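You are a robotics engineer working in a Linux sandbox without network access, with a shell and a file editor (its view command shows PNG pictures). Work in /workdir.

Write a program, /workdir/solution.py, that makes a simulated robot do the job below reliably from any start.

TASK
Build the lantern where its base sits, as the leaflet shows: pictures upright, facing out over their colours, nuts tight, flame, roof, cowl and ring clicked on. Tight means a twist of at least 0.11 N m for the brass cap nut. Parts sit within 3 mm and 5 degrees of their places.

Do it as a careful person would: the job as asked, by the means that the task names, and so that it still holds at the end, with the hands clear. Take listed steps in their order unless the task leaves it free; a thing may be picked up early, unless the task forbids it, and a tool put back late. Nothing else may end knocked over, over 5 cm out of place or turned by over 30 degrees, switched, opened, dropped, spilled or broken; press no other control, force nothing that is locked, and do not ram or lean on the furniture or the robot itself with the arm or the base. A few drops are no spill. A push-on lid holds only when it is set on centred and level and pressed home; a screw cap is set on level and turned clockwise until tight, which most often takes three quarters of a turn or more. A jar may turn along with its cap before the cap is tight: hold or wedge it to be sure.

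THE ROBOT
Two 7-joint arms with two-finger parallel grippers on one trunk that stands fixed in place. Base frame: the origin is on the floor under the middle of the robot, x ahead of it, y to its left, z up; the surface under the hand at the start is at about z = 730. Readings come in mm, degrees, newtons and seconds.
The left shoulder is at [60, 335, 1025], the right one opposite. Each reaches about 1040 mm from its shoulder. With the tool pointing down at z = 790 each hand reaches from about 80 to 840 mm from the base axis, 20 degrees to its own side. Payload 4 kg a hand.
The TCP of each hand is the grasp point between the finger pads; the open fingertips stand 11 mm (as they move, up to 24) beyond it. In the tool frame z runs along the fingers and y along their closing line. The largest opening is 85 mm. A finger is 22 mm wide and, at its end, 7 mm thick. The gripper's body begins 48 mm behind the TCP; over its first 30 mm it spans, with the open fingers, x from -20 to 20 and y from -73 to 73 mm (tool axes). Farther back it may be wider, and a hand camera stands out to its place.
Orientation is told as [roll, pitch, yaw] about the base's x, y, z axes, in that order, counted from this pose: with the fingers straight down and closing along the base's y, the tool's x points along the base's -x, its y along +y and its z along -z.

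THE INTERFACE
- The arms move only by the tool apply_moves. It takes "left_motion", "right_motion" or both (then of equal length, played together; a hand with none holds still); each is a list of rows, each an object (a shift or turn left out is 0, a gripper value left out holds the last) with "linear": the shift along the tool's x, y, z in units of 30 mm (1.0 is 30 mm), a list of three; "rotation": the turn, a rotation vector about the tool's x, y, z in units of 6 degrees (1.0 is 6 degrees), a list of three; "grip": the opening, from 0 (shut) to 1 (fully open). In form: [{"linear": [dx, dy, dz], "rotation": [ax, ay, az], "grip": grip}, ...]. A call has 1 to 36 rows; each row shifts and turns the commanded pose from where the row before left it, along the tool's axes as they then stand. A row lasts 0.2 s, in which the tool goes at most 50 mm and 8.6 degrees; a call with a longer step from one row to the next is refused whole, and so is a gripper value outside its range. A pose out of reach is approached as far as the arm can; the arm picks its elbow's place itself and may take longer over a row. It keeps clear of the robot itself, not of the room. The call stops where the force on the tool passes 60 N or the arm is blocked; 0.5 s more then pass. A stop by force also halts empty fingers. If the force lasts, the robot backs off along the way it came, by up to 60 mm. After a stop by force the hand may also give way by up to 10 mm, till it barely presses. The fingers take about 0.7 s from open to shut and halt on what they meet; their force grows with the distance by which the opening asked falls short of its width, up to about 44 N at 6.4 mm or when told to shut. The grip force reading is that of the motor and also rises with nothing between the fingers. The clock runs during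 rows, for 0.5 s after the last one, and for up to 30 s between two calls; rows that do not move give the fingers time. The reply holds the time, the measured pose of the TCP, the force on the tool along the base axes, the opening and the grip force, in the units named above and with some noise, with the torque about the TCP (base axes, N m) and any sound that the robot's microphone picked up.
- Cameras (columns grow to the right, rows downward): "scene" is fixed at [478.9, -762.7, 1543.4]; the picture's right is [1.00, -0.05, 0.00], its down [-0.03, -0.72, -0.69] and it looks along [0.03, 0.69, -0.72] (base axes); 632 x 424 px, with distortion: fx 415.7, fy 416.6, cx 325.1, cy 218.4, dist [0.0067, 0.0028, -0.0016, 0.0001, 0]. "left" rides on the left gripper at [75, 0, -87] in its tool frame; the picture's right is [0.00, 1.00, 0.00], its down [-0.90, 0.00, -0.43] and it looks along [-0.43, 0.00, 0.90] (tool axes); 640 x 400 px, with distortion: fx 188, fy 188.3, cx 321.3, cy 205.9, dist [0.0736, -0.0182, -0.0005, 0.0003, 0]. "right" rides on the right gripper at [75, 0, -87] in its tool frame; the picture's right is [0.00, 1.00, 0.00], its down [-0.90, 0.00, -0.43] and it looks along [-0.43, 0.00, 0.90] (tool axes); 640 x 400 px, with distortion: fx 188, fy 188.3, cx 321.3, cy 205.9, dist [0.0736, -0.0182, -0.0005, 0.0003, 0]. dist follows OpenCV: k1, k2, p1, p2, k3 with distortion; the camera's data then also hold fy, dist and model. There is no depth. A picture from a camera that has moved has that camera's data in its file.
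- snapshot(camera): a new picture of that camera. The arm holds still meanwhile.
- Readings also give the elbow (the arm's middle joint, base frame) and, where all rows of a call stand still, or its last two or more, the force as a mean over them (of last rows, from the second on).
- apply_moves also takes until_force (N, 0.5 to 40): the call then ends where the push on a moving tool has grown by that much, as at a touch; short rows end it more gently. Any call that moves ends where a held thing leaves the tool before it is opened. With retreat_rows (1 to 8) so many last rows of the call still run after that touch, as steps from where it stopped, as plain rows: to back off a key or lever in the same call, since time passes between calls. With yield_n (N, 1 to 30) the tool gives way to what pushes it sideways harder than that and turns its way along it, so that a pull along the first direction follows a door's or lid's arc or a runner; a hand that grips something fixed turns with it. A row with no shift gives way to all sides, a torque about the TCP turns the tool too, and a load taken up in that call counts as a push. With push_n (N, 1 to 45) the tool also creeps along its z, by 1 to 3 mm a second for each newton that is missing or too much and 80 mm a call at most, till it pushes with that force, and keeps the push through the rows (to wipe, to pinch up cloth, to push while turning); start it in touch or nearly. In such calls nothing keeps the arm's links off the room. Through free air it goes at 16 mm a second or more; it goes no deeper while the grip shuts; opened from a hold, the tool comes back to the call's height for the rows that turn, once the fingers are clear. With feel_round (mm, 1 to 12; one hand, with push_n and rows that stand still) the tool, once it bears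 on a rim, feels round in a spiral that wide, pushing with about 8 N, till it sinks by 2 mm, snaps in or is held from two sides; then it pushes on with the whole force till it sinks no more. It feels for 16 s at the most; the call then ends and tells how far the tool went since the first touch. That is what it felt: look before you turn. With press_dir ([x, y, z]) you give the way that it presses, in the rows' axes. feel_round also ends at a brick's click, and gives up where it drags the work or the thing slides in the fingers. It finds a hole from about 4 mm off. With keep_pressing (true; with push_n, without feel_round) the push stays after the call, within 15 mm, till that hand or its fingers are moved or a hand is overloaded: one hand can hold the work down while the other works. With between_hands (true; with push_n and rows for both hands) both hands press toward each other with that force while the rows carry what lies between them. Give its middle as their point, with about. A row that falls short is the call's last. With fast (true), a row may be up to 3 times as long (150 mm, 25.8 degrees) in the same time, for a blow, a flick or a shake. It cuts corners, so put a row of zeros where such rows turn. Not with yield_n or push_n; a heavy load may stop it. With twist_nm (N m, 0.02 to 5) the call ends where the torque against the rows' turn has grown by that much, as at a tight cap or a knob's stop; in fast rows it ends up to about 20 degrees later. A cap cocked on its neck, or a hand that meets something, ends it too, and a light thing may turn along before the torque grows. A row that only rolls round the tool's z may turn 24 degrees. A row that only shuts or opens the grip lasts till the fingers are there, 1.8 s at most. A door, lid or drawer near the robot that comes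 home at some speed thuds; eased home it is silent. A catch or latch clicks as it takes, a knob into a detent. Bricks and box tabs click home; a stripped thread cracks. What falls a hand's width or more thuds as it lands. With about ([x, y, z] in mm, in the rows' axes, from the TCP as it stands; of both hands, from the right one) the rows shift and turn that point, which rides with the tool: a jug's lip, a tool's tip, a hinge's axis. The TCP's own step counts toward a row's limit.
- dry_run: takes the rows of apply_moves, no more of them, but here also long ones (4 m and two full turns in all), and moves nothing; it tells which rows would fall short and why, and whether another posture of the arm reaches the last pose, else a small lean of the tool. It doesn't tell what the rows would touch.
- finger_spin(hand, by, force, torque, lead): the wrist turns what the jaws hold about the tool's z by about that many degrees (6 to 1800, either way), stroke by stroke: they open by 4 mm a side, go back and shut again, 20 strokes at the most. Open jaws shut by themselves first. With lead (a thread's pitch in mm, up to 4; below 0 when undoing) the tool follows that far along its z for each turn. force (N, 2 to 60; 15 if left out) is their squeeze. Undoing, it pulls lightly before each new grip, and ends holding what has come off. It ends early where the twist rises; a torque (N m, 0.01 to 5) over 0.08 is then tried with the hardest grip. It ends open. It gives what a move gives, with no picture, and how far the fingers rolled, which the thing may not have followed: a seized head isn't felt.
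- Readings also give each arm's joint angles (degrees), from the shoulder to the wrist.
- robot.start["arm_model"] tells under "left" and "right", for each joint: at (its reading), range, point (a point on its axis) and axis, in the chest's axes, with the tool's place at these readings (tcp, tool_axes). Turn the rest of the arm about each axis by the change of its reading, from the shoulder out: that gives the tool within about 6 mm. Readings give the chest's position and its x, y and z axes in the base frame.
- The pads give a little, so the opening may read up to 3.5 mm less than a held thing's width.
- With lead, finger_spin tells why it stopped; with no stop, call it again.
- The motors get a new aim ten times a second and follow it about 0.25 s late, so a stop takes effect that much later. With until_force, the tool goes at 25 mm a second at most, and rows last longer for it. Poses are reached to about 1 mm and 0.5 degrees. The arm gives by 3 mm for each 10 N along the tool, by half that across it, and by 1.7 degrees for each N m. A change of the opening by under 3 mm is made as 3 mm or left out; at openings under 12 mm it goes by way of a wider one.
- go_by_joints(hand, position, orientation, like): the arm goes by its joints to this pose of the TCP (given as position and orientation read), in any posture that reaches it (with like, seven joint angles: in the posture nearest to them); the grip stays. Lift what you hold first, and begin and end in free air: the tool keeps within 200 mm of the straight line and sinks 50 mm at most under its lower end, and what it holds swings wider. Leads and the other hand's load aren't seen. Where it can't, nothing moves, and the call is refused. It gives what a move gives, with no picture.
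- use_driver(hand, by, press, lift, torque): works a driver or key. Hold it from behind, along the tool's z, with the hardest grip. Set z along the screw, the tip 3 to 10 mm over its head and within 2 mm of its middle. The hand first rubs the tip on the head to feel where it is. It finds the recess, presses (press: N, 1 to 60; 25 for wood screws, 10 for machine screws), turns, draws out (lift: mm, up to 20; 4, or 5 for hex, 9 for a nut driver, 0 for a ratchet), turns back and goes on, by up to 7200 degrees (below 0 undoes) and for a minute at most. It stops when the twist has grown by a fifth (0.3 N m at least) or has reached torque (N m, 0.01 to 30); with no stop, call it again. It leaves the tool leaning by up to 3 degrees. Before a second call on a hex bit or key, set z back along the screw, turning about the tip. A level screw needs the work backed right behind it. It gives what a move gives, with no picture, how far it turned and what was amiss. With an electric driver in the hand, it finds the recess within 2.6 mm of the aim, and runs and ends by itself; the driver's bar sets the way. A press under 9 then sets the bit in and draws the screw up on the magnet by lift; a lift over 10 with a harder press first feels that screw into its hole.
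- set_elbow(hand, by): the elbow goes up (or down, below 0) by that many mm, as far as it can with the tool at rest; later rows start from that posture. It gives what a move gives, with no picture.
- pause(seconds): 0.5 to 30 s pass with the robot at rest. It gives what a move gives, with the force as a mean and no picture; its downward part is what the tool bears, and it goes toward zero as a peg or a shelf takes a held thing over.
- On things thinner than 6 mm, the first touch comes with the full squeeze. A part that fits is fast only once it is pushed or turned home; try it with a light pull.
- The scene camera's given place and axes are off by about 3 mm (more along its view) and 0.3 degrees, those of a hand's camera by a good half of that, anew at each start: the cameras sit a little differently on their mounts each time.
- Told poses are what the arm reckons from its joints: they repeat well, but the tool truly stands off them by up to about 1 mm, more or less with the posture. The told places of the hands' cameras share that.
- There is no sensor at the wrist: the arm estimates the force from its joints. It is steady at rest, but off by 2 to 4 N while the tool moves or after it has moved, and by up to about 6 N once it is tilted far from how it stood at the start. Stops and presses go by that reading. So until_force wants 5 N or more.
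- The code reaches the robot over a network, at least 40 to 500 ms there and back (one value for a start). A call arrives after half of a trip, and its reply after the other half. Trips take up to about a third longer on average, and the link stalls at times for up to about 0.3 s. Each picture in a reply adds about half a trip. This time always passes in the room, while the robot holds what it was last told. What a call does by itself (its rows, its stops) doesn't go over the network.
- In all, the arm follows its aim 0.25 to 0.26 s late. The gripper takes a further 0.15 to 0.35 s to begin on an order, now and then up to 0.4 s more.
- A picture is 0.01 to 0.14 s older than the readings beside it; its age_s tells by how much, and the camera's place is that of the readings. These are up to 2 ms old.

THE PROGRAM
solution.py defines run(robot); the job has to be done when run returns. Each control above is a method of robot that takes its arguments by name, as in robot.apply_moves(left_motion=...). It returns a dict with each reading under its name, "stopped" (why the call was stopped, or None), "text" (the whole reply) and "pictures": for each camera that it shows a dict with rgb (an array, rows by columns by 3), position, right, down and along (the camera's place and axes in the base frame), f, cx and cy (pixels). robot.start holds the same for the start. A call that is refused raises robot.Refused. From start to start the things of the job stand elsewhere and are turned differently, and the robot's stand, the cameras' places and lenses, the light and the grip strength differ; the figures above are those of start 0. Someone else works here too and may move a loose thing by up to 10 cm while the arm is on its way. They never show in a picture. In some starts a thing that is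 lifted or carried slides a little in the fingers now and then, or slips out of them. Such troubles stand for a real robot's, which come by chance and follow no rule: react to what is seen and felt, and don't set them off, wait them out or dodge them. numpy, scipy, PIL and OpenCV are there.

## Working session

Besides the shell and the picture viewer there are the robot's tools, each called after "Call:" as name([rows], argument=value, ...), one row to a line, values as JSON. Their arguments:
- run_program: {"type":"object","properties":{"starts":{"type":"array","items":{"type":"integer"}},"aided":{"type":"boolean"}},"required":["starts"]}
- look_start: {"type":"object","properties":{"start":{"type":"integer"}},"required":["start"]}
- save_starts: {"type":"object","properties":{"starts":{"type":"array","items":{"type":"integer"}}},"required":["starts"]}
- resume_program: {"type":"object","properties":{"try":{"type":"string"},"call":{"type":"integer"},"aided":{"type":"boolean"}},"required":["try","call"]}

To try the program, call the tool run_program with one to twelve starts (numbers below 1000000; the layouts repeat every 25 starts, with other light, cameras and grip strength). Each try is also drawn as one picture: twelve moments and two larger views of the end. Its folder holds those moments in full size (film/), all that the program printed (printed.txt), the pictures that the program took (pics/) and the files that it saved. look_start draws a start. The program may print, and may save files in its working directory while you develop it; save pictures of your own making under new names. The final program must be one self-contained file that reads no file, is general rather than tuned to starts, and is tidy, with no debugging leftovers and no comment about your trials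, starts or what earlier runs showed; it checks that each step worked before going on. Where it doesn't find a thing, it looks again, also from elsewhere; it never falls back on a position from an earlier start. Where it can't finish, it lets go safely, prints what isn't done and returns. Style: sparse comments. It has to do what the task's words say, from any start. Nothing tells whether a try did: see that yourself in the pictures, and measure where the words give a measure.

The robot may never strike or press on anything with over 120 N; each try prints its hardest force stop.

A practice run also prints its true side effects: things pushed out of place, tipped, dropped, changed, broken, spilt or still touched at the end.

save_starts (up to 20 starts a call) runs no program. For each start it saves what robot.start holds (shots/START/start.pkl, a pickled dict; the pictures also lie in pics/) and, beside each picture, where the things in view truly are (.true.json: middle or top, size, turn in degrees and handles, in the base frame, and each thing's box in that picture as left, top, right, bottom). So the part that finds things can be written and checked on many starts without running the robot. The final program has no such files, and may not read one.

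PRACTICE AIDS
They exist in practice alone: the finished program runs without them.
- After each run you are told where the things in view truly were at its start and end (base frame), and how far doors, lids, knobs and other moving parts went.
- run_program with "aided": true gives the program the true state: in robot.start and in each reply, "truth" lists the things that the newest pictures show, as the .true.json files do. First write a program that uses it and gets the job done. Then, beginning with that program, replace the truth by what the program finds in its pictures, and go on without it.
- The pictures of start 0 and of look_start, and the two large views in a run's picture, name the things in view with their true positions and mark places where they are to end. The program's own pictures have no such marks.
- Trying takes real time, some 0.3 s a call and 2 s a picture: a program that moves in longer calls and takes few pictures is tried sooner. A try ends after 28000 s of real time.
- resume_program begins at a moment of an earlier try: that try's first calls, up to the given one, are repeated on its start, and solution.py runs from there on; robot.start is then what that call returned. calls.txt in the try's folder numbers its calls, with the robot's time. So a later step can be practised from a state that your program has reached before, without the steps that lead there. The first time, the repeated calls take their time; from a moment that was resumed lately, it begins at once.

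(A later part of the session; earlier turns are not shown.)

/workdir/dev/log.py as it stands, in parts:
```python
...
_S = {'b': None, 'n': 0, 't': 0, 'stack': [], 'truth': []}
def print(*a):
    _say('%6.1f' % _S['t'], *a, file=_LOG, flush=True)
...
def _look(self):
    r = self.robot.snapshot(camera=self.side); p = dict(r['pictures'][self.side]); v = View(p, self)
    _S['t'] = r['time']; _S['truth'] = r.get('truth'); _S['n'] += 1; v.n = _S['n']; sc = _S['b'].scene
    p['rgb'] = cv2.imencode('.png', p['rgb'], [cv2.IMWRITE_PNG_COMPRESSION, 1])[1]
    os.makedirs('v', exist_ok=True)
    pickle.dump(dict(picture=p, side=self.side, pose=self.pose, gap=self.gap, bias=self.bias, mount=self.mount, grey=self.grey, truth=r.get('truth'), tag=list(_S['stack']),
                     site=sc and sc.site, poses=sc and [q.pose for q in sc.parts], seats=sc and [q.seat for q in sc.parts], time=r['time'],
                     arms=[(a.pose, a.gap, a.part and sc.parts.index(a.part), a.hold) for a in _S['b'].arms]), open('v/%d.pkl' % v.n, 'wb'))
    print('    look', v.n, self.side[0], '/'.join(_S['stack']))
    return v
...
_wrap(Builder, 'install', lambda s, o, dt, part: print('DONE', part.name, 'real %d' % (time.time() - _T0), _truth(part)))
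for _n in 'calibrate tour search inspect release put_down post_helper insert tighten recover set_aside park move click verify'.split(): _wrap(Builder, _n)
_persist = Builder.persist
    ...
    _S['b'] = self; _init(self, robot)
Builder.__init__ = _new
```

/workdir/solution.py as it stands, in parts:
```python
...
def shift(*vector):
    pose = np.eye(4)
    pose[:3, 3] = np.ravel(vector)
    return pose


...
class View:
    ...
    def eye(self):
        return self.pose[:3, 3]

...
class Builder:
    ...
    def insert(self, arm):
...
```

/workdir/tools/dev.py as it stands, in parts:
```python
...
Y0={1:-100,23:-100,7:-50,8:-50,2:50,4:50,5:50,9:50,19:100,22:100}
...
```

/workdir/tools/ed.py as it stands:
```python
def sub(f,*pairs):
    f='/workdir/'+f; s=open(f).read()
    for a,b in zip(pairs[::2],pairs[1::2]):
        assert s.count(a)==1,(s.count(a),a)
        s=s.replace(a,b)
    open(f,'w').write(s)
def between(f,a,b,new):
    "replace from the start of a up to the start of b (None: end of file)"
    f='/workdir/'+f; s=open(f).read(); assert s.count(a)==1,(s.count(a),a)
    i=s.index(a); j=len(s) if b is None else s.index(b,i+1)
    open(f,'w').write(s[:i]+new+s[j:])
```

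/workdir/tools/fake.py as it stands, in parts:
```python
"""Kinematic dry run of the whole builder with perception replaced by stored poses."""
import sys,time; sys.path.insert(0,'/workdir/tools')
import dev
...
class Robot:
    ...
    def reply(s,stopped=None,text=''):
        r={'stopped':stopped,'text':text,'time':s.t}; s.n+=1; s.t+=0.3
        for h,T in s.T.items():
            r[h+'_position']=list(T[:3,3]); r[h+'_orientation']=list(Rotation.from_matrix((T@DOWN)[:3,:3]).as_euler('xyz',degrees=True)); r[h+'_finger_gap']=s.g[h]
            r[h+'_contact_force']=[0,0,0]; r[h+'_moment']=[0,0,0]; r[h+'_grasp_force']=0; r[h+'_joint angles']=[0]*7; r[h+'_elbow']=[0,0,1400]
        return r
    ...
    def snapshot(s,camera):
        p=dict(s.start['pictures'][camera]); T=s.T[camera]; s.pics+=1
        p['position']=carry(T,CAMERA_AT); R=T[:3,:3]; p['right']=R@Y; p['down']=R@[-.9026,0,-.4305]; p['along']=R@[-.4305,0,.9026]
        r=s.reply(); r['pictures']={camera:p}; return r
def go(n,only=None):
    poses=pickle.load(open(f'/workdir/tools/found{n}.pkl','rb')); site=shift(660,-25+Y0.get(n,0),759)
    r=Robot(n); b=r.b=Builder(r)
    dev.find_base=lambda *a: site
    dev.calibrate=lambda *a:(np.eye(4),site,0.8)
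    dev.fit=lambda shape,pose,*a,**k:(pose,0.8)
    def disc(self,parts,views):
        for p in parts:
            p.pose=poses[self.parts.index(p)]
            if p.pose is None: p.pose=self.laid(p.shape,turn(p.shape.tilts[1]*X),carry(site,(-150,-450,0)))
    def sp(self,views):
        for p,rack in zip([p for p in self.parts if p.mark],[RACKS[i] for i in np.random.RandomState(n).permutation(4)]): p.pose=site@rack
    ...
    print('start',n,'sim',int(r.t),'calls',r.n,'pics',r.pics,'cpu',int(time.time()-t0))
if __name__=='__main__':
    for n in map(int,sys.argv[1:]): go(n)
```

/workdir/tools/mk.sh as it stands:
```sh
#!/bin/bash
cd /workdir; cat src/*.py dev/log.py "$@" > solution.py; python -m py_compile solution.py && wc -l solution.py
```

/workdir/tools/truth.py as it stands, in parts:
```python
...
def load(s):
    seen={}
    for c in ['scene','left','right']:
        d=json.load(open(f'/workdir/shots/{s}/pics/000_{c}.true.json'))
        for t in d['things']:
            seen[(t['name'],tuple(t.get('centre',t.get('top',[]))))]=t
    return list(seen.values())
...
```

Call:
run_program(starts=[0,2,3,4,7,8,11,13,14,23], aided=true)

```text
start 0: the program crashed; ended at 19 s after 3 calls; force stops 0; side effects: none; picture: runs/012_start0/film.png
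truly, at the start (base frame, mm): candle cup middle [473.0, -390.0, 750.0], turned 27.0 degrees; candle body middle [605.0, -315.0, 759.0], turned 180.0 degrees; battery middle [612.0, -425.0, 743.0], turned 1.0 degrees; grooved post middle [760.0, 310.0, 802.0], turned -90.0 degrees; grooved post middle [760.0, 250.0, 802.0], turned -90.0 degrees; grooved post middle [760.0, 190.0, 802.0], turned -90.0 degrees; grooved post middle [760.0, 130.0, 802.0], turned -90.0 degrees; leaf panel middle [665.0, 280.0, 797.0], turned -90.0 degrees; sun panel middle [560.0, 165.0, 797.0], turned -90.0 degrees; wave panel middle [560.0, 280.0, 797.0], turned -90.0 degrees; flower panel middle [665.0, 165.0, 797.0], turned -90.0 degrees; top frame middle [715.0, -310.0, 755.0], turned -90.0 degrees; flame top middle [500.0, -310.0, 758.0], turned 18.0 degrees; brass cap nut middle [821.0, 60.0, 740.0], turned -74.0 degrees; brass cap nut middle [515.0, 256.0, 749.0], turned -169.0 degrees; brass cap nut middle [473.0, 157.0, 749.0], turned 22.0 degrees
truly, at the end (base frame, mm): candle cup middle [473.0, -390.0, 750.0], turned 27.0 degrees; candle body middle [605.0, -315.0, 759.0], turned 180.0 degrees; battery middle [612.0, -425.0, 743.0], turned 1.0 degrees; grooved post middle [760.0, 310.0, 802.0], turned -90.0 degrees; grooved post middle [760.0, 250.0, 802.0], turned -90.0 degrees; grooved post middle [760.0, 190.0, 802.0], turned -90.0 degrees; grooved post middle [760.0, 130.0, 802.0], turned -90.0 degrees; leaf panel middle [665.0, 280.0, 797.0], turned -90.0 degrees; sun panel middle [560.0, 165.0, 797.0], turned -90.0 degrees; wave panel middle [560.0, 280.0, 797.0], turned -90.0 degrees; flower panel middle [665.0, 165.0, 797.0], turned -90.0 degrees; top frame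 middle [715.0, -310.0, 755.0], turned -90.0 degrees; flame top middle [500.0, -310.0, 758.0], turned 18.0 degrees; brass cap nut middle [821.0, 60.0, 740.0], turned -74.0 degrees; brass cap nut middle [515.0, 256.0, 749.0], turned -169.0 degrees; brass cap nut middle [473.0, 157.0, 749.0], turned 22.0 degrees
Traceback (most recent call last):
  File "solution.py", line 1590, in run
    builder.build()
    ~~~~~~~~~~~~~^^
  File "solution.py", line 1561, in build
    self.survey()
    ~~~~~~~~~~~^^
  File "solution.py", line 1649, in g
    out = f(self, *a, **k)
  File "solution.py", line 1300, in survey
    self.scene, views, sites = Scene(self.find_site()), [], []
                                     ~~~~~~~~~~~~~~^^
  File "solution.py", line 1272, in find_site
    views = [arm.look() for arm in self.arms]
             ~~~~~~~~^^
  File "solution.py", line 1627, in _look
    _S['t'] = r['time']; _S['truth'] = r.get('truth'); _S['n'] += 1; v.n = _S['n']; sc = _S['b'].scene
              ~^^^^^^^^
KeyError: 'time'

start 2: the program crashed; ended at 20 s after 3 calls; force stops 0; side effects: none; picture: runs/012_start2/film.png
truly, at the start (base frame, mm): candle cup middle [454.0, -247.0, 749.0], turned 164.0 degrees; candle body middle [518.0, -341.0, 759.0], turned 114.0 degrees; battery middle [740.0, -404.0, 755.0], turned -80.0 degrees; grooved post middle [760.0, 360.0, 802.0], turned -90.0 degrees; grooved post middle [760.0, 300.0, 802.0], turned -90.0 degrees; grooved post middle [760.0, 240.0, 802.0], turned -90.0 degrees; grooved post middle [760.0, 180.0, 802.0], turned -90.0 degrees; leaf panel middle [665.0, 330.0, 797.0], turned -90.0 degrees; sun panel middle [560.0, 215.0, 797.0], turned -90.0 degrees; wave panel middle [560.0, 330.0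, 797.0], turned -90.0 degrees; flower panel middle [665.0, 215.0, 797.0], turned -90.0 degrees; top frame middle [715.0, -260.0, 755.0], turned -90.0 degrees; flame top middle [527.0, -204.0, 758.0], turned 56.0 degrees; brass cap nut middle [486.0, -2.0, 749.0], turned 40.0 degrees; brass cap nut middle [474.0, 55.0, 749.0], turned 44.0 degrees; brass cap nut middle [523.0, 232.0, 749.0], turned -148.0 degrees
truly, at the end (base frame, mm): candle cup middle [454.0, -247.0, 749.0], turned 164.0 degrees; candle body middle [518.0, -341.0, 759.0], turned 114.0 degrees; battery middle [740.0, -404.0, 755.0], turned -80.0 degrees; grooved post middle [760.0, 360.0, 802.0], turned -90.0 degrees; grooved post middle [760.0, 300.0, 802.0], turned -90.0 degrees; grooved post middle [760.0, 240.0, 802.0], turned -90.0 degrees; grooved post middle [760.0, 180.0, 802.0], turned -90.0 degrees; leaf panel middle [665.0, 330.0, 797.0], turned -90.0 degrees; sun panel middle [560.0, 215.0, 797.0], turned -90.0 degrees; wave panel middle [560.0, 330.0, 797.0], turned -90.0 degrees; flower panel middle [665.0, 215.0, 797.0], turned -90.0 degrees; top frame middle [715.0, -260.0, 755.0], turned -90.0 degrees; flame top middle [527.0, -204.0, 758.0], turned 56.0 degrees; brass cap nut middle [486.0, -2.0, 749.0], turned 40.0 degrees; brass cap nut middle [474.0, 55.0, 749.0], turned 44.0 degrees; brass cap nut middle [523.0, 232.0, 749.0], turned -148.0 degrees
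Traceback (most recent call last):
  File "solution.py", line 1590, in run
    builder.build()
    ~~~~~~~~~~~~~^^
  File "solution.py", line 1561, in build
    self.survey()
    ~~~~~~~~~~~^^
  File "solution.py", line 1649, in g
    out = f(self, *a, **k)
  File "solution.py", line 1300, in survey
    self.scene, views, sites = Scene(self.find_site()), [], []
                                     ~~~~~~~~~~~~~~^^
  File "solution.py", line 1272, in find_site
    views = [arm.look() for arm in self.arms]
             ~~~~~~~~^^
  File "solution.py", line 1627, in _look
    _S['t'] = r['time']; _S['truth'] = r.get('truth'); _S['n'] += 1; v.n = _S['n']; sc = _S['b'].scene
              ~^^^^^^^^
KeyError: 'time'

start 3: the program crashed; ended at 20 s after 3 calls; force stops 0; side effects: none; picture: runs/012_start3/film.png
truly, at the start (base frame, mm): candle cup middle [605.0, -240.0, 750.0], turned 180.0 degrees; candle body middle [503.0, -466.0, 750.0], turned 126.0 degrees; battery middle [543.0, -430.0, 743.0], turned 180.0 degrees; grooved post middle [760.0, 310.0, 802.0], turned -90.0 degrees; grooved post middle [760.0, 250.0, 802.0], turned -90.0 degrees; grooved post middle [760.0, 190.0, 802.0], turned -90.0 degrees; grooved post middle [760.0, 130.0, 802.0], turned -90.0 degrees; leaf panel middle [665.0, 280.0, 797.0], turned -90.0 degrees; sun panel middle [560.0, 165.0, 797.0], turned -90.0 degrees; wave panel middle [560.0, 280.0, 797.0], turned -90.0 degrees; flower panel middle [665.0, 165.0, 797.0], turned -90.0 degrees; top frame middle [715.0, -310.0, 755.0], turned -90.0 degrees; flame top middle [516.0, -285.0, 758.0], turned -21.0 degrees; brass cap nut middle [473.0, -14.0, 749.0], turned 143.0 degrees; brass cap nut middle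 [554.0, -214.0, 749.0], turned -138.0 degrees; brass cap nut middle [772.0, -61.0, 749.0], turned -12.0 degrees
truly, at the end (base frame, mm): candle cup middle [605.0, -240.0, 750.0], turned 180.0 degrees; candle body middle [503.0, -466.0, 750.0], turned 126.0 degrees; battery middle [543.0, -430.0, 743.0], turned 180.0 degrees; grooved post middle [760.0, 310.0, 802.0], turned -90.0 degrees; grooved post middle [760.0, 250.0, 802.0], turned -90.0 degrees; grooved post middle [760.0, 190.0, 802.0], turned -90.0 degrees; grooved post middle [760.0, 130.0, 802.0], turned -90.0 degrees; leaf panel middle [665.0, 280.0, 797.0], turned -90.0 degrees; sun panel middle [560.0, 165.0, 797.0], turned -90.0 degrees; wave panel middle [560.0, 280.0, 797.0], turned -90.0 degrees; flower panel middle [665.0, 165.0, 797.0], turned -90.0 degrees; top frame middle [715.0, -310.0, 755.0], turned -90.0 degrees; flame top middle [516.0, -285.0, 758.0], turned -21.0 degrees; brass cap nut middle [473.0, -14.0, 749.0], turned 143.0 degrees; brass cap nut middle [554.0, -214.0, 749.0], turned -138.0 degrees; brass cap nut middle [772.0, -61.0, 749.0], turned -12.0 degrees
Traceback (most recent call last):
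  File "solution.py", line 1590, in run
    builder.build()
    ~~~~~~~~~~~~~^^
  File "solution.py", line 1561, in build
    self.survey()
    ~~~~~~~~~~~^^
  File "solution.py", line 1649, in g
    out = f(self, *a, **k)
  File "solution.py", line 1300, in survey
    self.scene, views, sites = Scene(self.find_site()), [], []
                                     ~~~~~~~~~~~~~~^^
  File "solution.py", line 1272, in find_site
    views = [arm.look() for arm in self.arms]
             ~~~~~~~~^^
  File "solution.py", line 1627, in _look
    _S['t'] = r['time']; _S['truth'] = r.get('truth'); _S['n'] += 1; v.n = _S['n']; sc = _S['b'].scene
              ~^^^^^^^^
KeyError: 'time'

start 4: the program crashed; ended at 20 s after 3 calls; force stops 0; side effects: none; picture: runs/012_start4/film.png
truly, at the start (base frame, mm): candle cup middle [473.0, -157.0, 750.0], turned -41.0 degrees; candle body middle [605.0, -295.0, 759.0], turned 150.0 degrees; battery middle [532.0, -384.0, 743.0], turned 1.0 degrees; grooved post middle [760.0, 360.0, 802.0], turned -90.0 degrees; grooved post middle [760.0, 300.0, 802.0], turned -90.0 degrees; grooved post middle [760.0, 240.0, 802.0], turned -90.0 degrees; grooved post middle [760.0, 180.0, 802.0], turned -90.0 degrees; leaf panel middle [665.0, 330.0, 797.0], turned -90.0 degrees; sun panel middle [560.0, 215.0, 797.0], turned -90.0 degrees; wave panel middle [560.0, 330.0, 797.0], turned -90.0 degrees; flower panel middle [665.0, 215.0, 797.0], turned -90.0 degrees; top frame middle [715.0, -260.0, 755.0], turned -90.0 degrees; flame top middle [459.0, 50.0, 758.0], turned -117.0 degrees; brass cap nut middle [439.0, 250.0, 740.0], turned 82.0 degrees; brass cap nut middle [695.0, 150.0, 749.0], turned -33.0 degrees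; brass cap nut middle [448.0, -7.0, 740.0], turned -151.0 degrees
truly, at the end (base frame, mm): candle cup middle [473.0, -157.0, 750.0], turned -41.0 degrees; candle body middle [605.0, -295.0, 759.0], turned 150.0 degrees; battery middle [532.0, -384.0, 743.0], turned 1.0 degrees; grooved post middle [760.0, 360.0, 802.0], turned -90.0 degrees; grooved post middle [760.0, 300.0, 802.0], turned -90.0 degrees; grooved post middle [760.0, 240.0, 802.0], turned -90.0 degrees; grooved post middle [760.0, 180.0, 802.0], turned -90.0 degrees; leaf panel middle [665.0, 330.0, 797.0], turned -90.0 degrees; sun panel middle [560.0, 215.0, 797.0], turned -90.0 degrees; wave panel middle [560.0, 330.0, 797.0], turned -90.0 degrees; flower panel middle [665.0, 215.0, 797.0], turned -90.0 degrees; top frame middle [715.0, -260.0, 755.0], turned -90.0 degrees; flame top middle [459.0, 50.0, 758.0], turned -117.0 degrees; brass cap nut middle [439.0, 250.0, 740.0], turned 82.0 degrees; brass cap nut middle [695.0, 150.0, 749.0], turned -33.0 degrees; brass cap nut middle [448.0, -7.0, 740.0], turned -151.0 degrees
Traceback (most recent call last):
  File "solution.py", line 1590, in run
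    builder.build()
    ~~~~~~~~~~~~~^^
  File "solution.py", line 1561, in build
    self.survey()
    ~~~~~~~~~~~^^
  File "solution.py", line 1649, in g
    out = f(self, *a, **k)
  File "solution.py", line 1300, in survey
    self.scene, views, sites = Scene(self.find_site()), [], []
                                     ~~~~~~~~~~~~~~^^
  File "solution.py", line 1272, in find_site
    views = [arm.look() for arm in self.arms]
             ~~~~~~~~^^
  File "solution.py", line 1627, in _look
    _S['t'] = r['time']; _S['truth'] = r.get('truth'); _S['n'] += 1; v.n = _S['n']; sc = _S['b'].scene
              ~^^^^^^^^
KeyError: 'time'

start 7: the program crashed; ended at 18 s after 3 calls; force stops 0; side effects: none; picture: runs/012_start7/film.png
truly, at the start (base frame, mm): candle cup middle [562.0, -296.0, 750.0], turned -87.0 degrees; candle body middle [665.0, -474.0, 750.0], turned 22.0 degrees; battery middle [648.0, -532.0, 755.0], turned -110.0 degrees; grooved post middle [760.0, 260.0, 802.0], turned -90.0 degrees; grooved post middle [760.0, 200.0, 802.0], turned -90.0 degrees; grooved post middle [760.0, 140.0, 802.0], turned -90.0 degrees; grooved post middle [760.0, 80.0, 802.0], turned -90.0 degrees; leaf panel middle [665.0, 230.0, 797.0], turned -90.0 degrees; sun panel middle [560.0, 115.0, 797.0], turned -90.0 degrees; wave panel middle [560.0, 230.0, 797.0], turned -90.0 degrees; flower panel middle [665.0, 115.0, 797.0], turned -90.0 degrees; top frame middle [715.0, -360.0, 755.0], turned -90.0 degrees; flame top middle [483.0, -222.0, 758.0], turned 38.0 degrees; brass cap nut middle [499.0, -99.0, 749.0], turned 106.0 degrees; brass cap nut middle [633.0, 85.0, 749.0], turned 27.0 degrees; brass cap nut middle [442.0, 175.0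, 740.0], turned 91.0 degrees
truly, at the end (base frame, mm): candle cup middle [562.0, -296.0, 750.0], turned -87.0 degrees; candle body middle [665.0, -474.0, 750.0], turned 22.0 degrees; battery middle [648.0, -532.0, 755.0], turned -110.0 degrees; grooved post middle [760.0, 260.0, 802.0], turned -90.0 degrees; grooved post middle [760.0, 200.0, 802.0], turned -90.0 degrees; grooved post middle [760.0, 140.0, 802.0], turned -90.0 degrees; grooved post middle [760.0, 80.0, 802.0], turned -90.0 degrees; leaf panel middle [665.0, 230.0, 797.0], turned -90.0 degrees; sun panel middle [560.0, 115.0, 797.0], turned -90.0 degrees; wave panel middle [560.0, 230.0, 797.0], turned -90.0 degrees; flower panel middle [665.0, 115.0, 797.0], turned -90.0 degrees; top frame middle [715.0, -360.0, 755.0], turned -90.0 degrees; flame top middle [483.0, -222.0, 758.0], turned 38.0 degrees; brass cap nut middle [499.0, -99.0, 749.0], turned 106.0 degrees; brass cap nut middle [633.0, 85.0, 749.0], turned 27.0 degrees; brass cap nut middle [442.0, 175.0, 740.0], turned 91.0 degrees
Traceback (most recent call last):
  File "solution.py", line 1590, in run
    builder.build()
    ~~~~~~~~~~~~~^^
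  File "solution.py", line 1561, in build
    self.survey()
    ~~~~~~~~~~~^^
  File "solution.py", line 1649, in g
    out = f(self, *a, **k)
  File "solution.py", line 1300, in survey
    self.scene, views, sites = Scene(self.find_site()), [], []
                                     ~~~~~~~~~~~~~~^^
  File "solution.py", line 1272, in find_site
    views = [arm.look() for arm in self.arms]
             ~~~~~~~~^^
  File "solution.py", line 1627, in _look
    _S['t'] = r['time']; _S['truth'] = r.get('truth'); _S['n'] += 1; v.n = _S['n']; sc = _S['b'].scene
              ~^^^^^^^^
KeyError: 'time'

start 8: the program crashed; ended at 20 s after 3 calls; force stops 0; side effects: none; picture: runs/012_start8/film.png
truly, at the start (base frame, mm): candle cup middle [606.0, -280.0, 750.0], turned -90.0 degrees; candle body middle [630.0, -478.0, 749.0], turned -173.0 degrees; battery middle [686.0, -564.0, 755.0], turned 125.0 degrees; grooved post middle [760.0, 260.0, 802.0], turned -90.0 degrees; grooved post middle [760.0, 200.0, 802.0], turned -90.0 degrees; grooved post middle [760.0, 140.0, 802.0], turned -90.0 degrees; grooved post middle [760.0, 80.0, 802.0], turned -90.0 degrees; leaf panel middle [665.0, 230.0, 797.0], turned -90.0 degrees; sun panel middle [560.0, 115.0, 797.0], turned -90.0 degrees; wave panel middle [560.0, 230.0, 797.0], turned -90.0 degrees; flower panel middle [665.0, 115.0, 797.0], turned -90.0 degrees; top frame middle [715.0, -360.0, 755.0], turned -90.0 degrees; flame top middle [576.0, -340.0, 758.0], turned 56.0 degrees; brass cap nut middle [448.0, -118.0, 743.0], turned -69.0 degrees; brass cap nut middle [480.0, -15.0, 749.0], turned -85.0 degrees; brass cap nut middle [491.0, 114.0, 749.0], turned 114.0 degrees
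truly, at the end (base frame, mm): candle cup middle [606.0, -280.0, 750.0], turned -90.0 degrees; candle body middle [630.0, -478.0, 749.0], turned -173.0 degrees; battery middle [686.0, -564.0, 755.0], turned 125.0 degrees; grooved post middle [760.0, 260.0, 802.0], turned -90.0 degrees; grooved post middle [760.0, 200.0, 802.0], turned -90.0 degrees; grooved post middle [760.0, 140.0, 802.0], turned -90.0 degrees; grooved post middle [760.0, 80.0, 802.0], turned -90.0 degrees; leaf panel middle [665.0, 230.0, 797.0], turned -90.0 degrees; sun panel middle [560.0, 115.0, 797.0], turned -90.0 degrees; wave panel middle [560.0, 230.0, 797.0], turned -90.0 degrees; flower panel middle [665.0, 115.0, 797.0], turned -90.0 degrees; top frame middle [715.0, -360.0, 755.0], turned -90.0 degrees; flame top middle [576.0, -340.0, 758.0], turned 56.0 degrees; brass cap nut middle [448.0, -118.0, 743.0], turned -69.0 degrees; brass cap nut middle [480.0, -15.0, 749.0], turned -85.0 degrees; brass cap nut middle [491.0, 114.0, 749.0], turned 114.0 degrees
Traceback (most recent call last):
  File "solution.py", line 1590, in run
    builder.build()
    ~~~~~~~~~~~~~^^
  File "solution.py", line 1561, in build
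    self.survey()
    ~~~~~~~~~~~^^
  File "solution.py", line 1649, in g
    out = f(self, *a, **k)
  File "solution.py", line 1300, in survey
    self.scene, views, sites = Scene(self.find_site()), [], []
                                     ~~~~~~~~~~~~~~^^
  File "solution.py", line 1272, in find_site
    views = [arm.look() for arm in self.arms]
             ~~~~~~~~^^
  File "solution.py", line 1627, in _look
    _S['t'] = r['time']; _S['truth'] = r.get('truth'); _S['n'] += 1; v.n = _S['n']; sc = _S['b'].scene
              ~^^^^^^^^
KeyError: 'time'

start 11: the program crashed; ended at 19 s after 3 calls; force stops 0; side effects: none; picture: runs/012_start11/film.png
truly, at the start (base frame, mm): candle cup middle [572.0, -246.0, 750.0], turned 179.0 degrees; candle body middle [600.0, -488.0, 750.0], turned -179.0 degrees; battery middle [589.0, -356.0, 764.0], turned -36.0 degrees; grooved post middle [760.0, 310.0, 802.0], turned -90.0 degrees; grooved post middle [760.0, 250.0, 802.0], turned -90.0 degrees; grooved post middle [760.0, 190.0, 802.0], turned -90.0 degrees; grooved post middle [760.0, 130.0, 802.0], turned -90.0 degrees; leaf panel middle [665.0, 280.0, 797.0], turned -90.0 degrees; sun panel middle [560.0, 165.0, 797.0], turned -90.0 degrees; wave panel middle [560.0, 280.0, 797.0], turned -90.0 degrees; flower panel middle [665.0, 165.0, 797.0], turned -90.0 degrees; top frame middle [715.0, -310.0, 755.0], turned -90.0 degrees; flame top middle [606.0, -147.0, 758.0], turned 155.0 degrees; brass cap nut middle [472.0, -221.0, 749.0], turned -54.0 degrees; brass cap nut middle [740.0, 91.0, 749.0], turned -150.0 degrees; brass cap nut middle [479.0, 172.0, 749.0], turned 25.0 degrees
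truly, at the end (base frame, mm): candle cup middle [572.0, -246.0, 750.0], turned 179.0 degrees; candle body middle [600.0, -488.0, 750.0], turned -179.0 degrees; battery middle [589.0, -356.0, 764.0], turned -36.0 degrees; grooved post middle [760.0, 310.0, 802.0], turned -90.0 degrees; grooved post middle [760.0, 250.0, 802.0], turned -90.0 degrees; grooved post middle [760.0, 190.0, 802.0], turned -90.0 degrees; grooved post middle [760.0, 130.0, 802.0], turned -90.0 degrees; leaf panel middle [665.0, 280.0, 797.0], turned -90.0 degrees; sun panel middle [560.0, 165.0, 797.0], turned -90.0 degrees; wave panel middle [560.0, 280.0, 797.0], turned -90.0 degrees; flower panel middle [665.0, 165.0, 797.0], turned -90.0 degrees; top frame middle [715.0, -310.0, 755.0], turned -90.0 degrees; flame top middle [606.0, -147.0, 758.0], turned 155.0 degrees; brass cap nut middle [472.0, -221.0, 749.0], turned -54.0 degrees; brass cap nut middle [740.0, 91.0, 749.0], turned -150.0 degrees; brass cap nut middle [479.0, 172.0, 749.0], turned 25.0 degrees
Traceback (most recent call last):
  File "solution.py", line 1590, in run
    builder.build()
    ~~~~~~~~~~~~~^^
  File "solution.py", line 1561, in build
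    self.survey()
    ~~~~~~~~~~~^^
  File "solution.py", line 1649, in g
    out = f(self, *a, **k)
  File "solution.py", line 1300, in survey
    self.scene, views, sites = Scene(self.find_site()), [], []
                                     ~~~~~~~~~~~~~~^^
  File "solution.py", line 1272, in find_site
    views = [arm.look() for arm in self.arms]
             ~~~~~~~~^^
  File "solution.py", line 1627, in _look
    _S['t'] = r['time']; _S['truth'] = r.get('truth'); _S['n'] += 1; v.n = _S['n']; sc = _S['b'].scene
              ~^^^^^^^^
KeyError: 'time'

start 13: the program crashed; ended at 19 s after 3 calls; force stops 0; side effects: none; picture: runs/012_start13/film.png
truly, at the start (base frame, mm): candle cup middle [554.0, -237.0, 750.0], turned -124.0 degrees; candle body middle [510.0, -460.0, 750.0], turned -25.0 degrees; battery middle [661.0, -432.0, 755.0], turned 117.0 degrees; grooved post middle [760.0, 310.0, 802.0], turned -90.0 degrees; grooved post middle [760.0, 250.0, 802.0], turned -90.0 degrees; grooved post middle [760.0, 190.0, 802.0], turned -90.0 degrees; grooved post middle [760.0, 130.0, 802.0], turned -90.0 degrees; leaf panel middle [665.0, 280.0, 797.0], turned -90.0 degrees; sun panel middle [560.0, 165.0, 797.0], turned -90.0 degrees; wave panel middle [560.0, 280.0, 797.0], turned -90.0 degrees; flower panel middle [665.0, 165.0, 797.0], turned -90.0 degrees; top frame middle [715.0, -310.0, 755.0], turned -90.0 degrees; flame top middle [468.0, -258.0, 758.0], turned 19.0 degrees; brass cap nut middle [442.0, 29.0, 740.0], turned 105.0 degrees; brass cap nut middle [509.0, -157.0, 749.0], turned -156.0 degrees; brass cap nut middle [701.0, 98.0, 749.0], turned -154.0 degrees
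truly, at the end (base frame, mm): candle cup middle [554.0, -237.0, 750.0], turned -124.0 degrees; candle body middle [510.0, -460.0, 750.0], turned -25.0 degrees; battery middle [661.0, -432.0, 755.0], turned 117.0 degrees; grooved post middle [760.0, 310.0, 802.0], turned -90.0 degrees; grooved post middle [760.0, 250.0, 802.0], turned -90.0 degrees; grooved post middle [760.0, 190.0, 802.0], turned -90.0 degrees; grooved post middle [760.0, 130.0, 802.0], turned -90.0 degrees; leaf panel middle [665.0, 280.0, 797.0], turned -90.0 degrees; sun panel middle [560.0, 165.0, 797.0], turned -90.0 degrees; wave panel middle [560.0, 280.0, 797.0], turned -90.0 degrees; flower panel middle [665.0, 165.0, 797.0], turned -90.0 degrees; top frame middle [715.0, -310.0, 755.0], turned -90.0 degrees; flame top middle [468.0, -258.0, 758.0], turned 19.0 degrees; brass cap nut middle [442.0, 29.0, 740.0], turned 105.0 degrees; brass cap nut middle [509.0, -157.0, 749.0], turned -156.0 degrees; brass cap nut middle [701.0, 98.0, 749.0], turned -154.0 degrees
Traceback (most recent call last):
  File "solution.py", line 1590, in run
    builder.build()
    ~~~~~~~~~~~~~^^
  File "solution.py", line 1561, in build
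    self.survey()
    ~~~~~~~~~~~^^
  File "solution.py", line 1649, in g
    out = f(self, *a, **k)
  File "solution.py", line 1300, in survey
    self.scene, views, sites = Scene(self.find_site()), [], []
                                     ~~~~~~~~~~~~~~^^
  File "solution.py", line 1272, in find_site
    views = [arm.look() for arm in self.arms]
             ~~~~~~~~^^
  File "solution.py", line 1627, in _look
    _S['t'] = r['time']; _S['truth'] = r.get('truth'); _S['n'] += 1; v.n = _S['n']; sc = _S['b'].scene
              ~^^^^^^^^
KeyError: 'time'

start 14: the program crashed; ended at 19 s after 3 calls; force stops 0; side effects: none; picture: runs/012_start14/film.png
truly, at the start (base frame, mm): candle cup middle [504.0, 80.0, 750.0], turned -152.0 degrees; candle body middle [591.0, -452.0, 750.0], turned 39.0 degrees; battery middle [686.0, -437.0, 755.0], turned 154.0 degrees; grooved post middle [760.0, 310.0, 802.0], turned -90.0 degrees; grooved post middle [760.0, 250.0, 802.0], turned -90.0 degrees; grooved post middle [760.0, 190.0, 802.0], turned -90.0 degrees; grooved post middle [760.0, 130.0, 802.0], turned -90.0 degrees; leaf panel middle [665.0, 280.0, 797.0], turned -90.0 degrees; sun panel middle [560.0, 165.0, 797.0], turned -90.0 degrees; wave panel middle [560.0, 280.0, 797.0], turned -90.0 degrees; flower panel middle [665.0, 165.0, 797.0], turned -90.0 degrees; top frame middle [715.0, -310.0, 755.0], turned -90.0 degrees; flame top middle [484.0, -286.0, 758.0], turned 83.0 degrees; brass cap nut middle [717.0, 123.0, 749.0], turned -66.0 degrees; brass cap nut middle [511.0, 235.0, 749.0], turned 70.0 degrees; brass cap nut middle [465.0, 147.0, 749.0], turned 37.0 degrees
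truly, at the end (base frame, mm): candle cup middle [504.0, 80.0, 750.0], turned -152.0 degrees; candle body middle [591.0, -452.0, 750.0], turned 39.0 degrees; battery middle [686.0, -437.0, 755.0], turned 154.0 degrees; grooved post middle [760.0, 310.0, 802.0], turned -90.0 degrees; grooved post middle [760.0, 250.0, 802.0], turned -90.0 degrees; grooved post middle [760.0, 190.0, 802.0], turned -90.0 degrees; grooved post middle [760.0, 130.0, 802.0], turned -90.0 degrees; leaf panel middle [665.0, 280.0, 797.0], turned -90.0 degrees; sun panel middle [560.0, 165.0, 797.0], turned -90.0 degrees; wave panel middle [560.0, 280.0, 797.0], turned -90.0 degrees; flower panel middle [665.0, 165.0, 797.0], turned -90.0 degrees; top frame middle [715.0, -310.0, 755.0], turned -90.0 degrees; flame top middle [484.0, -286.0, 758.0], turned 83.0 degrees; brass cap nut middle [717.0, 123.0, 749.0], turned -66.0 degrees; brass cap nut middle [511.0, 235.0, 749.0], turned 70.0 degrees; brass cap nut middle [465.0, 147.0, 749.0], turned 37.0 degrees
Traceback (most recent call last):
  File "solution.py", line 1590, in run
    builder.build()
    ~~~~~~~~~~~~~^^
  File "solution.py", line 1561, in build
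    self.survey()
    ~~~~~~~~~~~^^
  File "solution.py", line 1649, in g
    out = f(self, *a, **k)
  File "solution.py", line 1300, in survey
    self.scene, views, sites = Scene(self.find_site()), [], []
                                     ~~~~~~~~~~~~~~^^
  File "solution.py", line 1272, in find_site
    views = [arm.look() for arm in self.arms]
             ~~~~~~~~^^
  File "solution.py", line 1627, in _look
    _S['t'] = r['time']; _S['truth'] = r.get('truth'); _S['n'] += 1; v.n = _S['n']; sc = _S['b'].scene
              ~^^^^^^^^
KeyError: 'time'

start 23: the program crashed; ended at 19 s after 3 calls; force stops 0; side effects: none; picture: runs/012_start23/film.png
truly, at the start (base frame, mm): candle cup middle [469.0, -405.0, 750.0], turned 75.0 degrees; candle body middle [684.0, -551.0, 750.0], turned 70.0 degrees; battery middle [592.0, -462.0, 764.0], turned -20.0 degrees; grooved post middle [760.0, 210.0, 802.0], turned -90.0 degrees; grooved post middle [760.0, 150.0, 802.0], turned -90.0 degrees; grooved post middle [760.0, 90.0, 802.0], turned -90.0 degrees; grooved post middle [760.0, 30.0, 802.0], turned -90.0 degrees; leaf panel middle [665.0, 180.0, 797.0], turned -90.0 degrees; sun panel middle [560.0, 65.0, 797.0], turned -90.0 degrees; wave panel middle [560.0, 180.0, 797.0], turned -90.0 degrees; flower panel middle [665.0, 65.0, 797.0], turned -90.0 degrees; top frame middle [715.0, -410.0, 755.0], turned -90.0 degrees; flame top middle [643.0, -244.0, 758.0], turned -101.0 degrees; brass cap nut middle [555.0, -239.0, 749.0], turned 167.0 degrees; brass cap nut middle [483.0, -307.0, 749.0], turned 86.0 degrees; brass cap nut middle [488.0, -14.0, 749.0], turned -35.0 degrees
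truly, at the end (base frame, mm): candle cup middle [469.0, -405.0, 750.0], turned 75.0 degrees; candle body middle [684.0, -551.0, 750.0], turned 70.0 degrees; battery middle [592.0, -462.0, 764.0], turned -20.0 degrees; grooved post middle [760.0, 210.0, 802.0], turned -90.0 degrees; grooved post middle [760.0, 150.0, 802.0], turned -90.0 degrees; grooved post middle [760.0, 90.0, 802.0], turned -90.0 degrees; grooved post middle [760.0, 30.0, 802.0], turned -90.0 degrees; leaf panel middle [665.0, 180.0, 797.0], turned -90.0 degrees; sun panel middle [560.0, 65.0, 797.0], turned -90.0 degrees; wave panel middle [560.0, 180.0, 797.0], turned -90.0 degrees; flower panel middle [665.0, 65.0, 797.0], turned -90.0 degrees; top frame middle [715.0, -410.0, 755.0], turned -90.0 degrees; flame top middle [643.0, -244.0, 758.0], turned -101.0 degrees; brass cap nut middle [555.0, -239.0, 749.0], turned 167.0 degrees; brass cap nut middle [483.0, -307.0, 749.0], turned 86.0 degrees; brass cap nut middle [488.0, -14.0, 749.0], turned -35.0 degrees
Traceback (most recent call last):
  File "solution.py", line 1590, in run
    builder.build()
    ~~~~~~~~~~~~~^^
  File "solution.py", line 1561, in build
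    self.survey()
    ~~~~~~~~~~~^^
  File "solution.py", line 1649, in g
    out = f(self, *a, **k)
  File "solution.py", line 1300, in survey
    self.scene, views, sites = Scene(self.find_site()), [], []
                                     ~~~~~~~~~~~~~~^^
  File "solution.py", line 1272, in find_site
    views = [arm.look() for arm in self.arms]
             ~~~~~~~~^^
  File "solution.py", line 1627, in _look
    _S['t'] = r['time']; _S['truth'] = r.get('truth'); _S['n'] += 1; v.n = _S['n']; sc = _S['b'].scene
              ~^^^^^^^^
KeyError: 'time'
```

```bash
cd /workdir && rm -rf runs/012_* && cat > /tmp/e.py <<'E'
import sys; sys.path.insert(0,'/workdir/tools')
from ed import *
sub('dev/log.py',"    _S['t'] = r['time']; _S['truth'] = r.get('truth'); _S['n']","    _S['truth'] = r.get('truth'); _S['n']","time=r['time'],","time=_S['t'],",
"Builder.__init__ = _new\n","""Builder.__init__ = _new
_run = run
def run(robot):
    try: _run(robot)
    except Exception as e:
        print(traceback.format_exc()); _say('CRASH', repr(e)[:100])
""")
sub('tools/fake.py',"r=s.reply(); r['pictures']={camera:p}; return r","return {'pictures':{camera:p},'text':'','stopped':None}")
E
python /tmp/e.py; tools/mk.sh
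cat > tools/smoke.py <<'E'
"""Runs the dev build (solution.py) on the fake robot; real perception code is executed once per kind, results ignored."""
import sys,os,time; sys.path.insert(0,'/workdir/tools')
import fake,pickle,numpy as np
n=int(sys.argv[1]) if len(sys.argv)>1 else 8
os.makedirs(f'/tmp/smoke_start{n}',exist_ok=True); os.chdir(f'/tmp/smoke_start{n}')
G={'__name__':'sol'}; exec(compile(open('/workdir/solution.py').read(),'/workdir/solution.py','exec'),G)
poses=pickle.load(open(f'/workdir/tools/found{n}.pkl','rb')); site=fake.shift(660,-25+fake.Y0.get(n,0),759)
r=fake.Robot(n); B,S=G['Builder'],G['Scene']; seen={}
def once(f,result,k=2):
    def g(*a,**kw):
        seen[f]=seen.get(f,0)+1
        if seen[f]<=k: f(*a,**kw)
        return result(*a,**kw)
    return g
G['find_base']=once(G['find_base'],lambda *a:site); G['calibrate']=once(G['calibrate'],lambda *a:(np.eye(4),site,0.8))
fn='_fit' if '_fit' in G else 'fit'; G[fn]=once(G[fn],lambda s,p,*a,**k:(p,0.8),150)
def disc(self,parts,views):
    for p in parts: p.pose=poses[self.parts.index(p)]
def sp(self,views):
    for p,k in zip([p for p in self.parts if p.mark],(2,1,0,3)): p.pose=site@G['RACKS'][k]
S.discover=once(S.discover,disc); S.sort_panels=once(S.sort_panels,sp); S.recognise=once(S.recognise,lambda s,p,*a,**k:(0.8,np.eye(4) if p.pose is None else p.pose),20)
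S.anchor=once(S.anchor,lambda s,v,*a:setattr(v,'offset',np.zeros(3)),30)
pick,init=B.pick,B.__init__
def p2(s,part,t): r.width=t.width; return pick(s,part,t)
def i2(s,robot): r.b=s; init(s,robot)
B.pick,B.__init__=p2,i2
G['run'](r); print('sim',int(r.t),'calls',r.n,'pics',r.pics)
if os.path.exists('log.txt'): os.system('grep -A12 -E "Traceback|Trouble|GAVE" log.txt | cut -c1-200 | head -40; grep -c DONE log.txt')
E
OMP_NUM_THREADS=1 python tools/smoke.py 8 2>&1 | tail -40
```

```text
1693 solution.py
20
sim 1577 calls 640 pics 123
```

Call:
run_program(starts=[0,2,8,11,23], aided=true)

```text
start 0: the program ran to its end; ended at 4153 s after 1675 calls; force stops 0; side effects: lantern roof is still touched; picture: runs/013_start0/film.png
truly, at the start (base frame, mm): candle cup middle [473.0, -390.0, 750.0], turned 27.0 degrees; candle body middle [605.0, -315.0, 759.0], turned 180.0 degrees; battery middle [612.0, -425.0, 743.0], turned 1.0 degrees; grooved post middle [760.0, 310.0, 802.0], turned -90.0 degrees; grooved post middle [760.0, 250.0, 802.0], turned -90.0 degrees; grooved post middle [760.0, 190.0, 802.0], turned -90.0 degrees; grooved post middle [760.0, 130.0, 802.0], turned -90.0 degrees; leaf panel middle [665.0, 280.0, 797.0], turned -90.0 degrees; sun panel middle [560.0, 165.0, 797.0], turned -90.0 degrees; wave panel middle [560.0, 280.0, 797.0], turned -90.0 degrees; flower panel middle [665.0, 165.0, 797.0], turned -90.0 degrees; top frame middle [715.0, -310.0, 755.0], turned -90.0 degrees; flame top middle [500.0, -310.0, 758.0], turned 18.0 degrees; brass cap nut middle [821.0, 60.0, 740.0], turned -74.0 degrees; brass cap nut middle [515.0, 256.0, 749.0], turned -169.0 degrees; brass cap nut middle [473.0, 157.0, 749.0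], turned 22.0 degrees
truly, at the end (base frame, mm): grooved post middle [720.0, -63.0, 819.0], turned -128.0 degrees; grooved post middle [651.0, -149.0, 821.0], turned 143.0 degrees; grooved post middle [806.0, -131.0, 820.0], turned -39.0 degrees; grooved post middle [859.0, 104.0, 802.0], turned 28.0 degrees; leaf panel middle [685.0, -106.0, 823.0], turned -129.0 degrees; sun panel middle [505.0, -166.0, 738.0], turned -33.0 degrees; wave panel middle [739.0, -163.0, 804.0], turned 25.0 degrees; flower panel middle [763.0, -96.0, 822.0], turned 142.0 degrees; top frame middle [729.0, -137.0, 888.0], turned -129.0 degrees; flame top middle [678.0, -140.0, 815.0], turned 97.0 degrees; brass cap nut middle [902.0, 35.0, 742.0], turned 77.0 degrees; brass cap nut middle [652.0, -147.0, 907.0], turned 158.0 degrees; brass cap nut middle [738.0, -215.0, 909.0], turned -55.0 degrees; brass cap nut middle [807.0, -129.0, 906.0], turned 174.0 degrees; lantern roof middle [663.0, -13.0, 924.0], turned -160.0 degrees; chimney cowl middle [584.0, -181.0, 753.0], turned -168.0 degrees
GAVE UP cap nut
GAVE UP flame top
GAVE UP post
GAVE UP cap nut
GAVE UP roof

start 2: the program ran to its end; ended at 5841 s after 2308 calls; force stops 7, the hardest at 135 N; side effects: lantern base tipped; picture: runs/013_start2/film.png
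truly, at the start (base frame, mm): candle cup middle [454.0, -247.0, 749.0], turned 164.0 degrees; candle body middle [518.0, -341.0, 759.0], turned 114.0 degrees; battery middle [740.0, -404.0, 755.0], turned -80.0 degrees; grooved post middle [760.0, 360.0, 802.0], turned -90.0 degrees; grooved post middle [760.0, 300.0, 802.0], turned -90.0 degrees; grooved post middle [760.0, 240.0, 802.0], turned -90.0 degrees; grooved post middle [760.0, 180.0, 802.0], turned -90.0 degrees; leaf panel middle [665.0, 330.0, 797.0], turned -90.0 degrees; sun panel middle [560.0, 215.0, 797.0], turned -90.0 degrees; wave panel middle [560.0, 330.0, 797.0], turned -90.0 degrees; flower panel middle [665.0, 215.0, 797.0], turned -90.0 degrees; top frame middle [715.0, -260.0, 755.0], turned -90.0 degrees; flame top middle [527.0, -204.0, 758.0], turned 56.0 degrees; brass cap nut middle [486.0, -2.0, 749.0], turned 40.0 degrees; brass cap nut middle [474.0, 55.0, 749.0], turned 44.0 degrees; brass cap nut middle [523.0, 232.0, 749.0], turned -148.0 degrees
truly, at the end (base frame, mm): candle cup middle [656.0, 62.0, 781.0], turned -52.0 degrees; candle body middle [626.0, 48.0, 775.0], turned 123.0 degrees; grooved post middle [601.0, 73.0, 755.0], turned -29.0 degrees; grooved post middle [697.0, 19.0, 756.0], turned 62.0 degrees; grooved post middle [595.0, 60.0, 864.0], turned 149.0 degrees; grooved post middle [691.0, 6.0, 865.0], turned -28.0 degrees; leaf panel middle [644.0, 38.0, 755.0], turned -29.0 degrees; sun panel middle [686.0, 0.0, 810.0], turned -171.0 degrees; wave panel middle [629.0, -2.0, 789.0], turned 154.0 degrees; flower panel middle [524.0, 88.0, 740.0], turned -36.0 degrees; top frame middle [584.0, -80.0, 762.0], turned -38.0 degrees; brass cap nut middle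 [579.0, -82.0, 749.0], turned -2.0 degrees; lantern roof middle [766.0, -99.0, 773.0], turned -179.0 degrees; chimney cowl middle [633.0, -128.0, 753.0], turned 2.0 degrees; carrying ring middle [527.0, -81.0, 748.0], turned 82.0 degrees; lantern base middle [647.0, 42.0, 811.0], turned -29.0 degrees
GAVE UP flame top
GAVE UP cap nut
GAVE UP roof
GAVE UP cowl
GAVE UP ring

start 8: the program ran to its end; ended at 5577 s after 2242 calls; force stops 0; side effects: none; picture: runs/013_start8/film.png
truly, at the start (base frame, mm): candle cup middle [606.0, -280.0, 750.0], turned -90.0 degrees; candle body middle [630.0, -478.0, 749.0], turned -173.0 degrees; battery middle [686.0, -564.0, 755.0], turned 125.0 degrees; grooved post middle [760.0, 260.0, 802.0], turned -90.0 degrees; grooved post middle [760.0, 200.0, 802.0], turned -90.0 degrees; grooved post middle [760.0, 140.0, 802.0], turned -90.0 degrees; grooved post middle [760.0, 80.0, 802.0], turned -90.0 degrees; leaf panel middle [665.0, 230.0, 797.0], turned -90.0 degrees; sun panel middle [560.0, 115.0, 797.0], turned -90.0 degrees; wave panel middle [560.0, 230.0, 797.0], turned -90.0 degrees; flower panel middle [665.0, 115.0, 797.0], turned -90.0 degrees; top frame middle [715.0, -360.0, 755.0], turned -90.0 degrees; flame top middle [576.0, -340.0, 758.0], turned 56.0 degrees; brass cap nut middle [448.0, -118.0, 743.0], turned -69.0 degrees; brass cap nut middle [480.0, -15.0, 749.0], turned -85.0 degrees; brass cap nut middle [491.0, 114.0, 749.0], turned 114.0 degrees
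truly, at the end (base frame, mm): grooved post middle [622.0, -54.0, 816.0], turned -83.0 degrees; grooved post middle [634.0, -163.0, 822.0], turned -174.0 degrees; grooved post middle [731.0, -41.0, 821.0], turned -84.0 degrees; grooved post middle [744.0, -151.0, 827.0], turned -83.0 degrees; leaf panel middle [627.0, -107.0, 822.0], turned -83.0 degrees; sun panel middle [688.0, -156.0, 827.0], turned 6.0 degrees; wave panel middle [544.0, 235.0, 797.0], turned -89.0 degrees; flower panel middle [676.0, -47.0, 821.0], turned -173.0 degrees; top frame middle [679.0, -98.0, 888.0], turned -84.0 degrees; flame top middle [682.0, -101.0, 826.0], turned -42.0 degrees; brass cap nut middle [590.0, 46.0, 749.0], turned -7.0 degrees; brass cap nut middle [727.0, -37.0, 907.0], turned -86.0 degrees; brass cap nut middle [612.0, -245.0, 749.0], turned 4.0 degrees; brass cap nut middle [739.0, -146.0, 912.0], turned 172.0 degrees; lantern roof middle [736.0, -223.0, 773.0], turned -175.0 degrees; chimney cowl middle [838.0, -76.0, 744.0], turned 107.0 degrees
GAVE UP flame top
GAVE UP wave panel
GAVE UP roof
GAVE UP cowl
GAVE UP ring

start 11: the program ran to its end; ended at 5337 s after 2409 calls; force stops 0; side effects: none; picture: runs/013_start11/film.png
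truly, at the start (base frame, mm): candle cup middle [572.0, -246.0, 750.0], turned 179.0 degrees; candle body middle [600.0, -488.0, 750.0], turned -179.0 degrees; battery middle [589.0, -356.0, 764.0], turned -36.0 degrees; grooved post middle [760.0, 310.0, 802.0], turned -90.0 degrees; grooved post middle [760.0, 250.0, 802.0], turned -90.0 degrees; grooved post middle [760.0, 190.0, 802.0], turned -90.0 degrees; grooved post middle [760.0, 130.0, 802.0], turned -90.0 degrees; leaf panel middle [665.0, 280.0, 797.0], turned -90.0 degrees; sun panel middle [560.0, 165.0, 797.0], turned -90.0 degrees; wave panel middle [560.0, 280.0, 797.0], turned -90.0 degrees; flower panel middle [665.0, 165.0, 797.0], turned -90.0 degrees; top frame middle [715.0, -310.0, 755.0], turned -90.0 degrees; flame top middle [606.0, -147.0, 758.0], turned 155.0 degrees; brass cap nut middle [472.0, -221.0, 749.0], turned -54.0 degrees; brass cap nut middle [740.0, 91.0, 749.0], turned -150.0 degrees; brass cap nut middle [479.0, 172.0, 749.0], turned 25.0 degrees
truly, at the end (base frame, mm): grooved post middle [607.0, 31.0, 815.0], turned -90.0 degrees; grooved post middle [607.0, -79.0, 815.0], turned 180.0 degrees; grooved post middle [717.0, 31.0, 819.0], turned -91.0 degrees; leaf panel middle [605.0, 290.0, 760.0], turned -91.0 degrees; sun panel middle [662.0, -79.0, 820.0], turned 0.0 degrees; flower panel middle [662.0, 30.0, 820.0], turned 180.0 degrees; top frame middle [659.0, -26.0, 884.0], turned -90.0 degrees; brass cap nut middle [714.0, 31.0, 905.0], turned -134.0 degrees; brass cap nut middle [604.0, 31.0, 900.0], turned -106.0 degrees; brass cap nut middle [713.0, -79.0, 905.0], turned 15.0 degrees; brass cap nut middle [604.0, -79.0, 901.0], turned 106.0 degrees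; lantern roof middle [658.0, -26.0, 916.0], turned -164.0 degrees; chimney cowl middle [587.0, -165.0, 753.0], turned 73.0 degrees; carrying ring middle [456.0, -364.0, 741.0], turned 70.0 degrees; grey project board middle [630.0, -25.0, 752.0], turned -90.0 degrees; lantern base middle [662.0, -24.0, 820.0], turned -90.0 degrees
GAVE UP flame top
GAVE UP leaf panel
GAVE UP roof
GAVE UP cowl
GAVE UP ring

start 23: the program ran to its end; ended at 4649 s after 2212 calls; force stops 0; side effects: lantern base tipped; picture: runs/013_start23/film.png
truly, at the start (base frame, mm): candle cup middle [469.0, -405.0, 750.0], turned 75.0 degrees; candle body middle [684.0, -551.0, 750.0], turned 70.0 degrees; battery middle [592.0, -462.0, 764.0], turned -20.0 degrees; grooved post middle [760.0, 210.0, 802.0], turned -90.0 degrees; grooved post middle [760.0, 150.0, 802.0], turned -90.0 degrees; grooved post middle [760.0, 90.0, 802.0], turned -90.0 degrees; grooved post middle [760.0, 30.0, 802.0], turned -90.0 degrees; leaf panel middle [665.0, 180.0, 797.0], turned -90.0 degrees; sun panel middle [560.0, 65.0, 797.0], turned -90.0 degrees; wave panel middle [560.0, 180.0, 797.0], turned -90.0 degrees; flower panel middle [665.0, 65.0, 797.0], turned -90.0 degrees; top frame middle [715.0, -410.0, 755.0], turned -90.0 degrees; flame top middle [643.0, -244.0, 758.0], turned -101.0 degrees; brass cap nut middle [555.0, -239.0, 749.0], turned 167.0 degrees; brass cap nut middle [483.0, -307.0, 749.0], turned 86.0 degrees; brass cap nut middle [488.0, -14.0, 749.0], turned -35.0 degrees
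truly, at the end (base frame, mm): candle cup middle [535.0, -128.0, 782.0], turned 85.0 degrees; candle body middle [518.0, -128.0, 778.0], turned 85.0 degrees; grooved post middle [524.0, -70.0, 756.0], turned 0.0 degrees; grooved post middle [523.0, -180.0, 756.0], turned -90.0 degrees; grooved post middle [504.0, -70.0, 864.0], turned -90.0 degrees; grooved post middle [504.0, -180.0, 864.0], turned -90.0 degrees; leaf panel middle [514.0, -125.0, 755.0], turned -90.0 degrees; sun panel middle [508.0, -180.0, 809.0], turned 179.0 degrees; wave panel middle [560.0, 180.0, 797.0], turned -90.0 degrees; flower panel middle [507.0, -70.0, 809.0], turned 0.0 degrees; top frame middle [445.0, -127.0, 799.0], turned -90.0 degrees; brass cap nut middle [423.0, -180.0, 853.0], turned 112.0 degrees; brass cap nut middle [423.0, -70.0, 853.0], turned 83.0 degrees; brass cap nut middle [438.0, -180.0, 744.0], turned -87.0 degrees; brass cap nut middle [439.0, -70.0, 744.0], turned 101.0 degrees; lantern roof middle [413.0, -126.0, 795.0], turned -62.0 degrees
GAVE UP flame top
GAVE UP wave panel
GAVE UP roof
GAVE UP cowl
```

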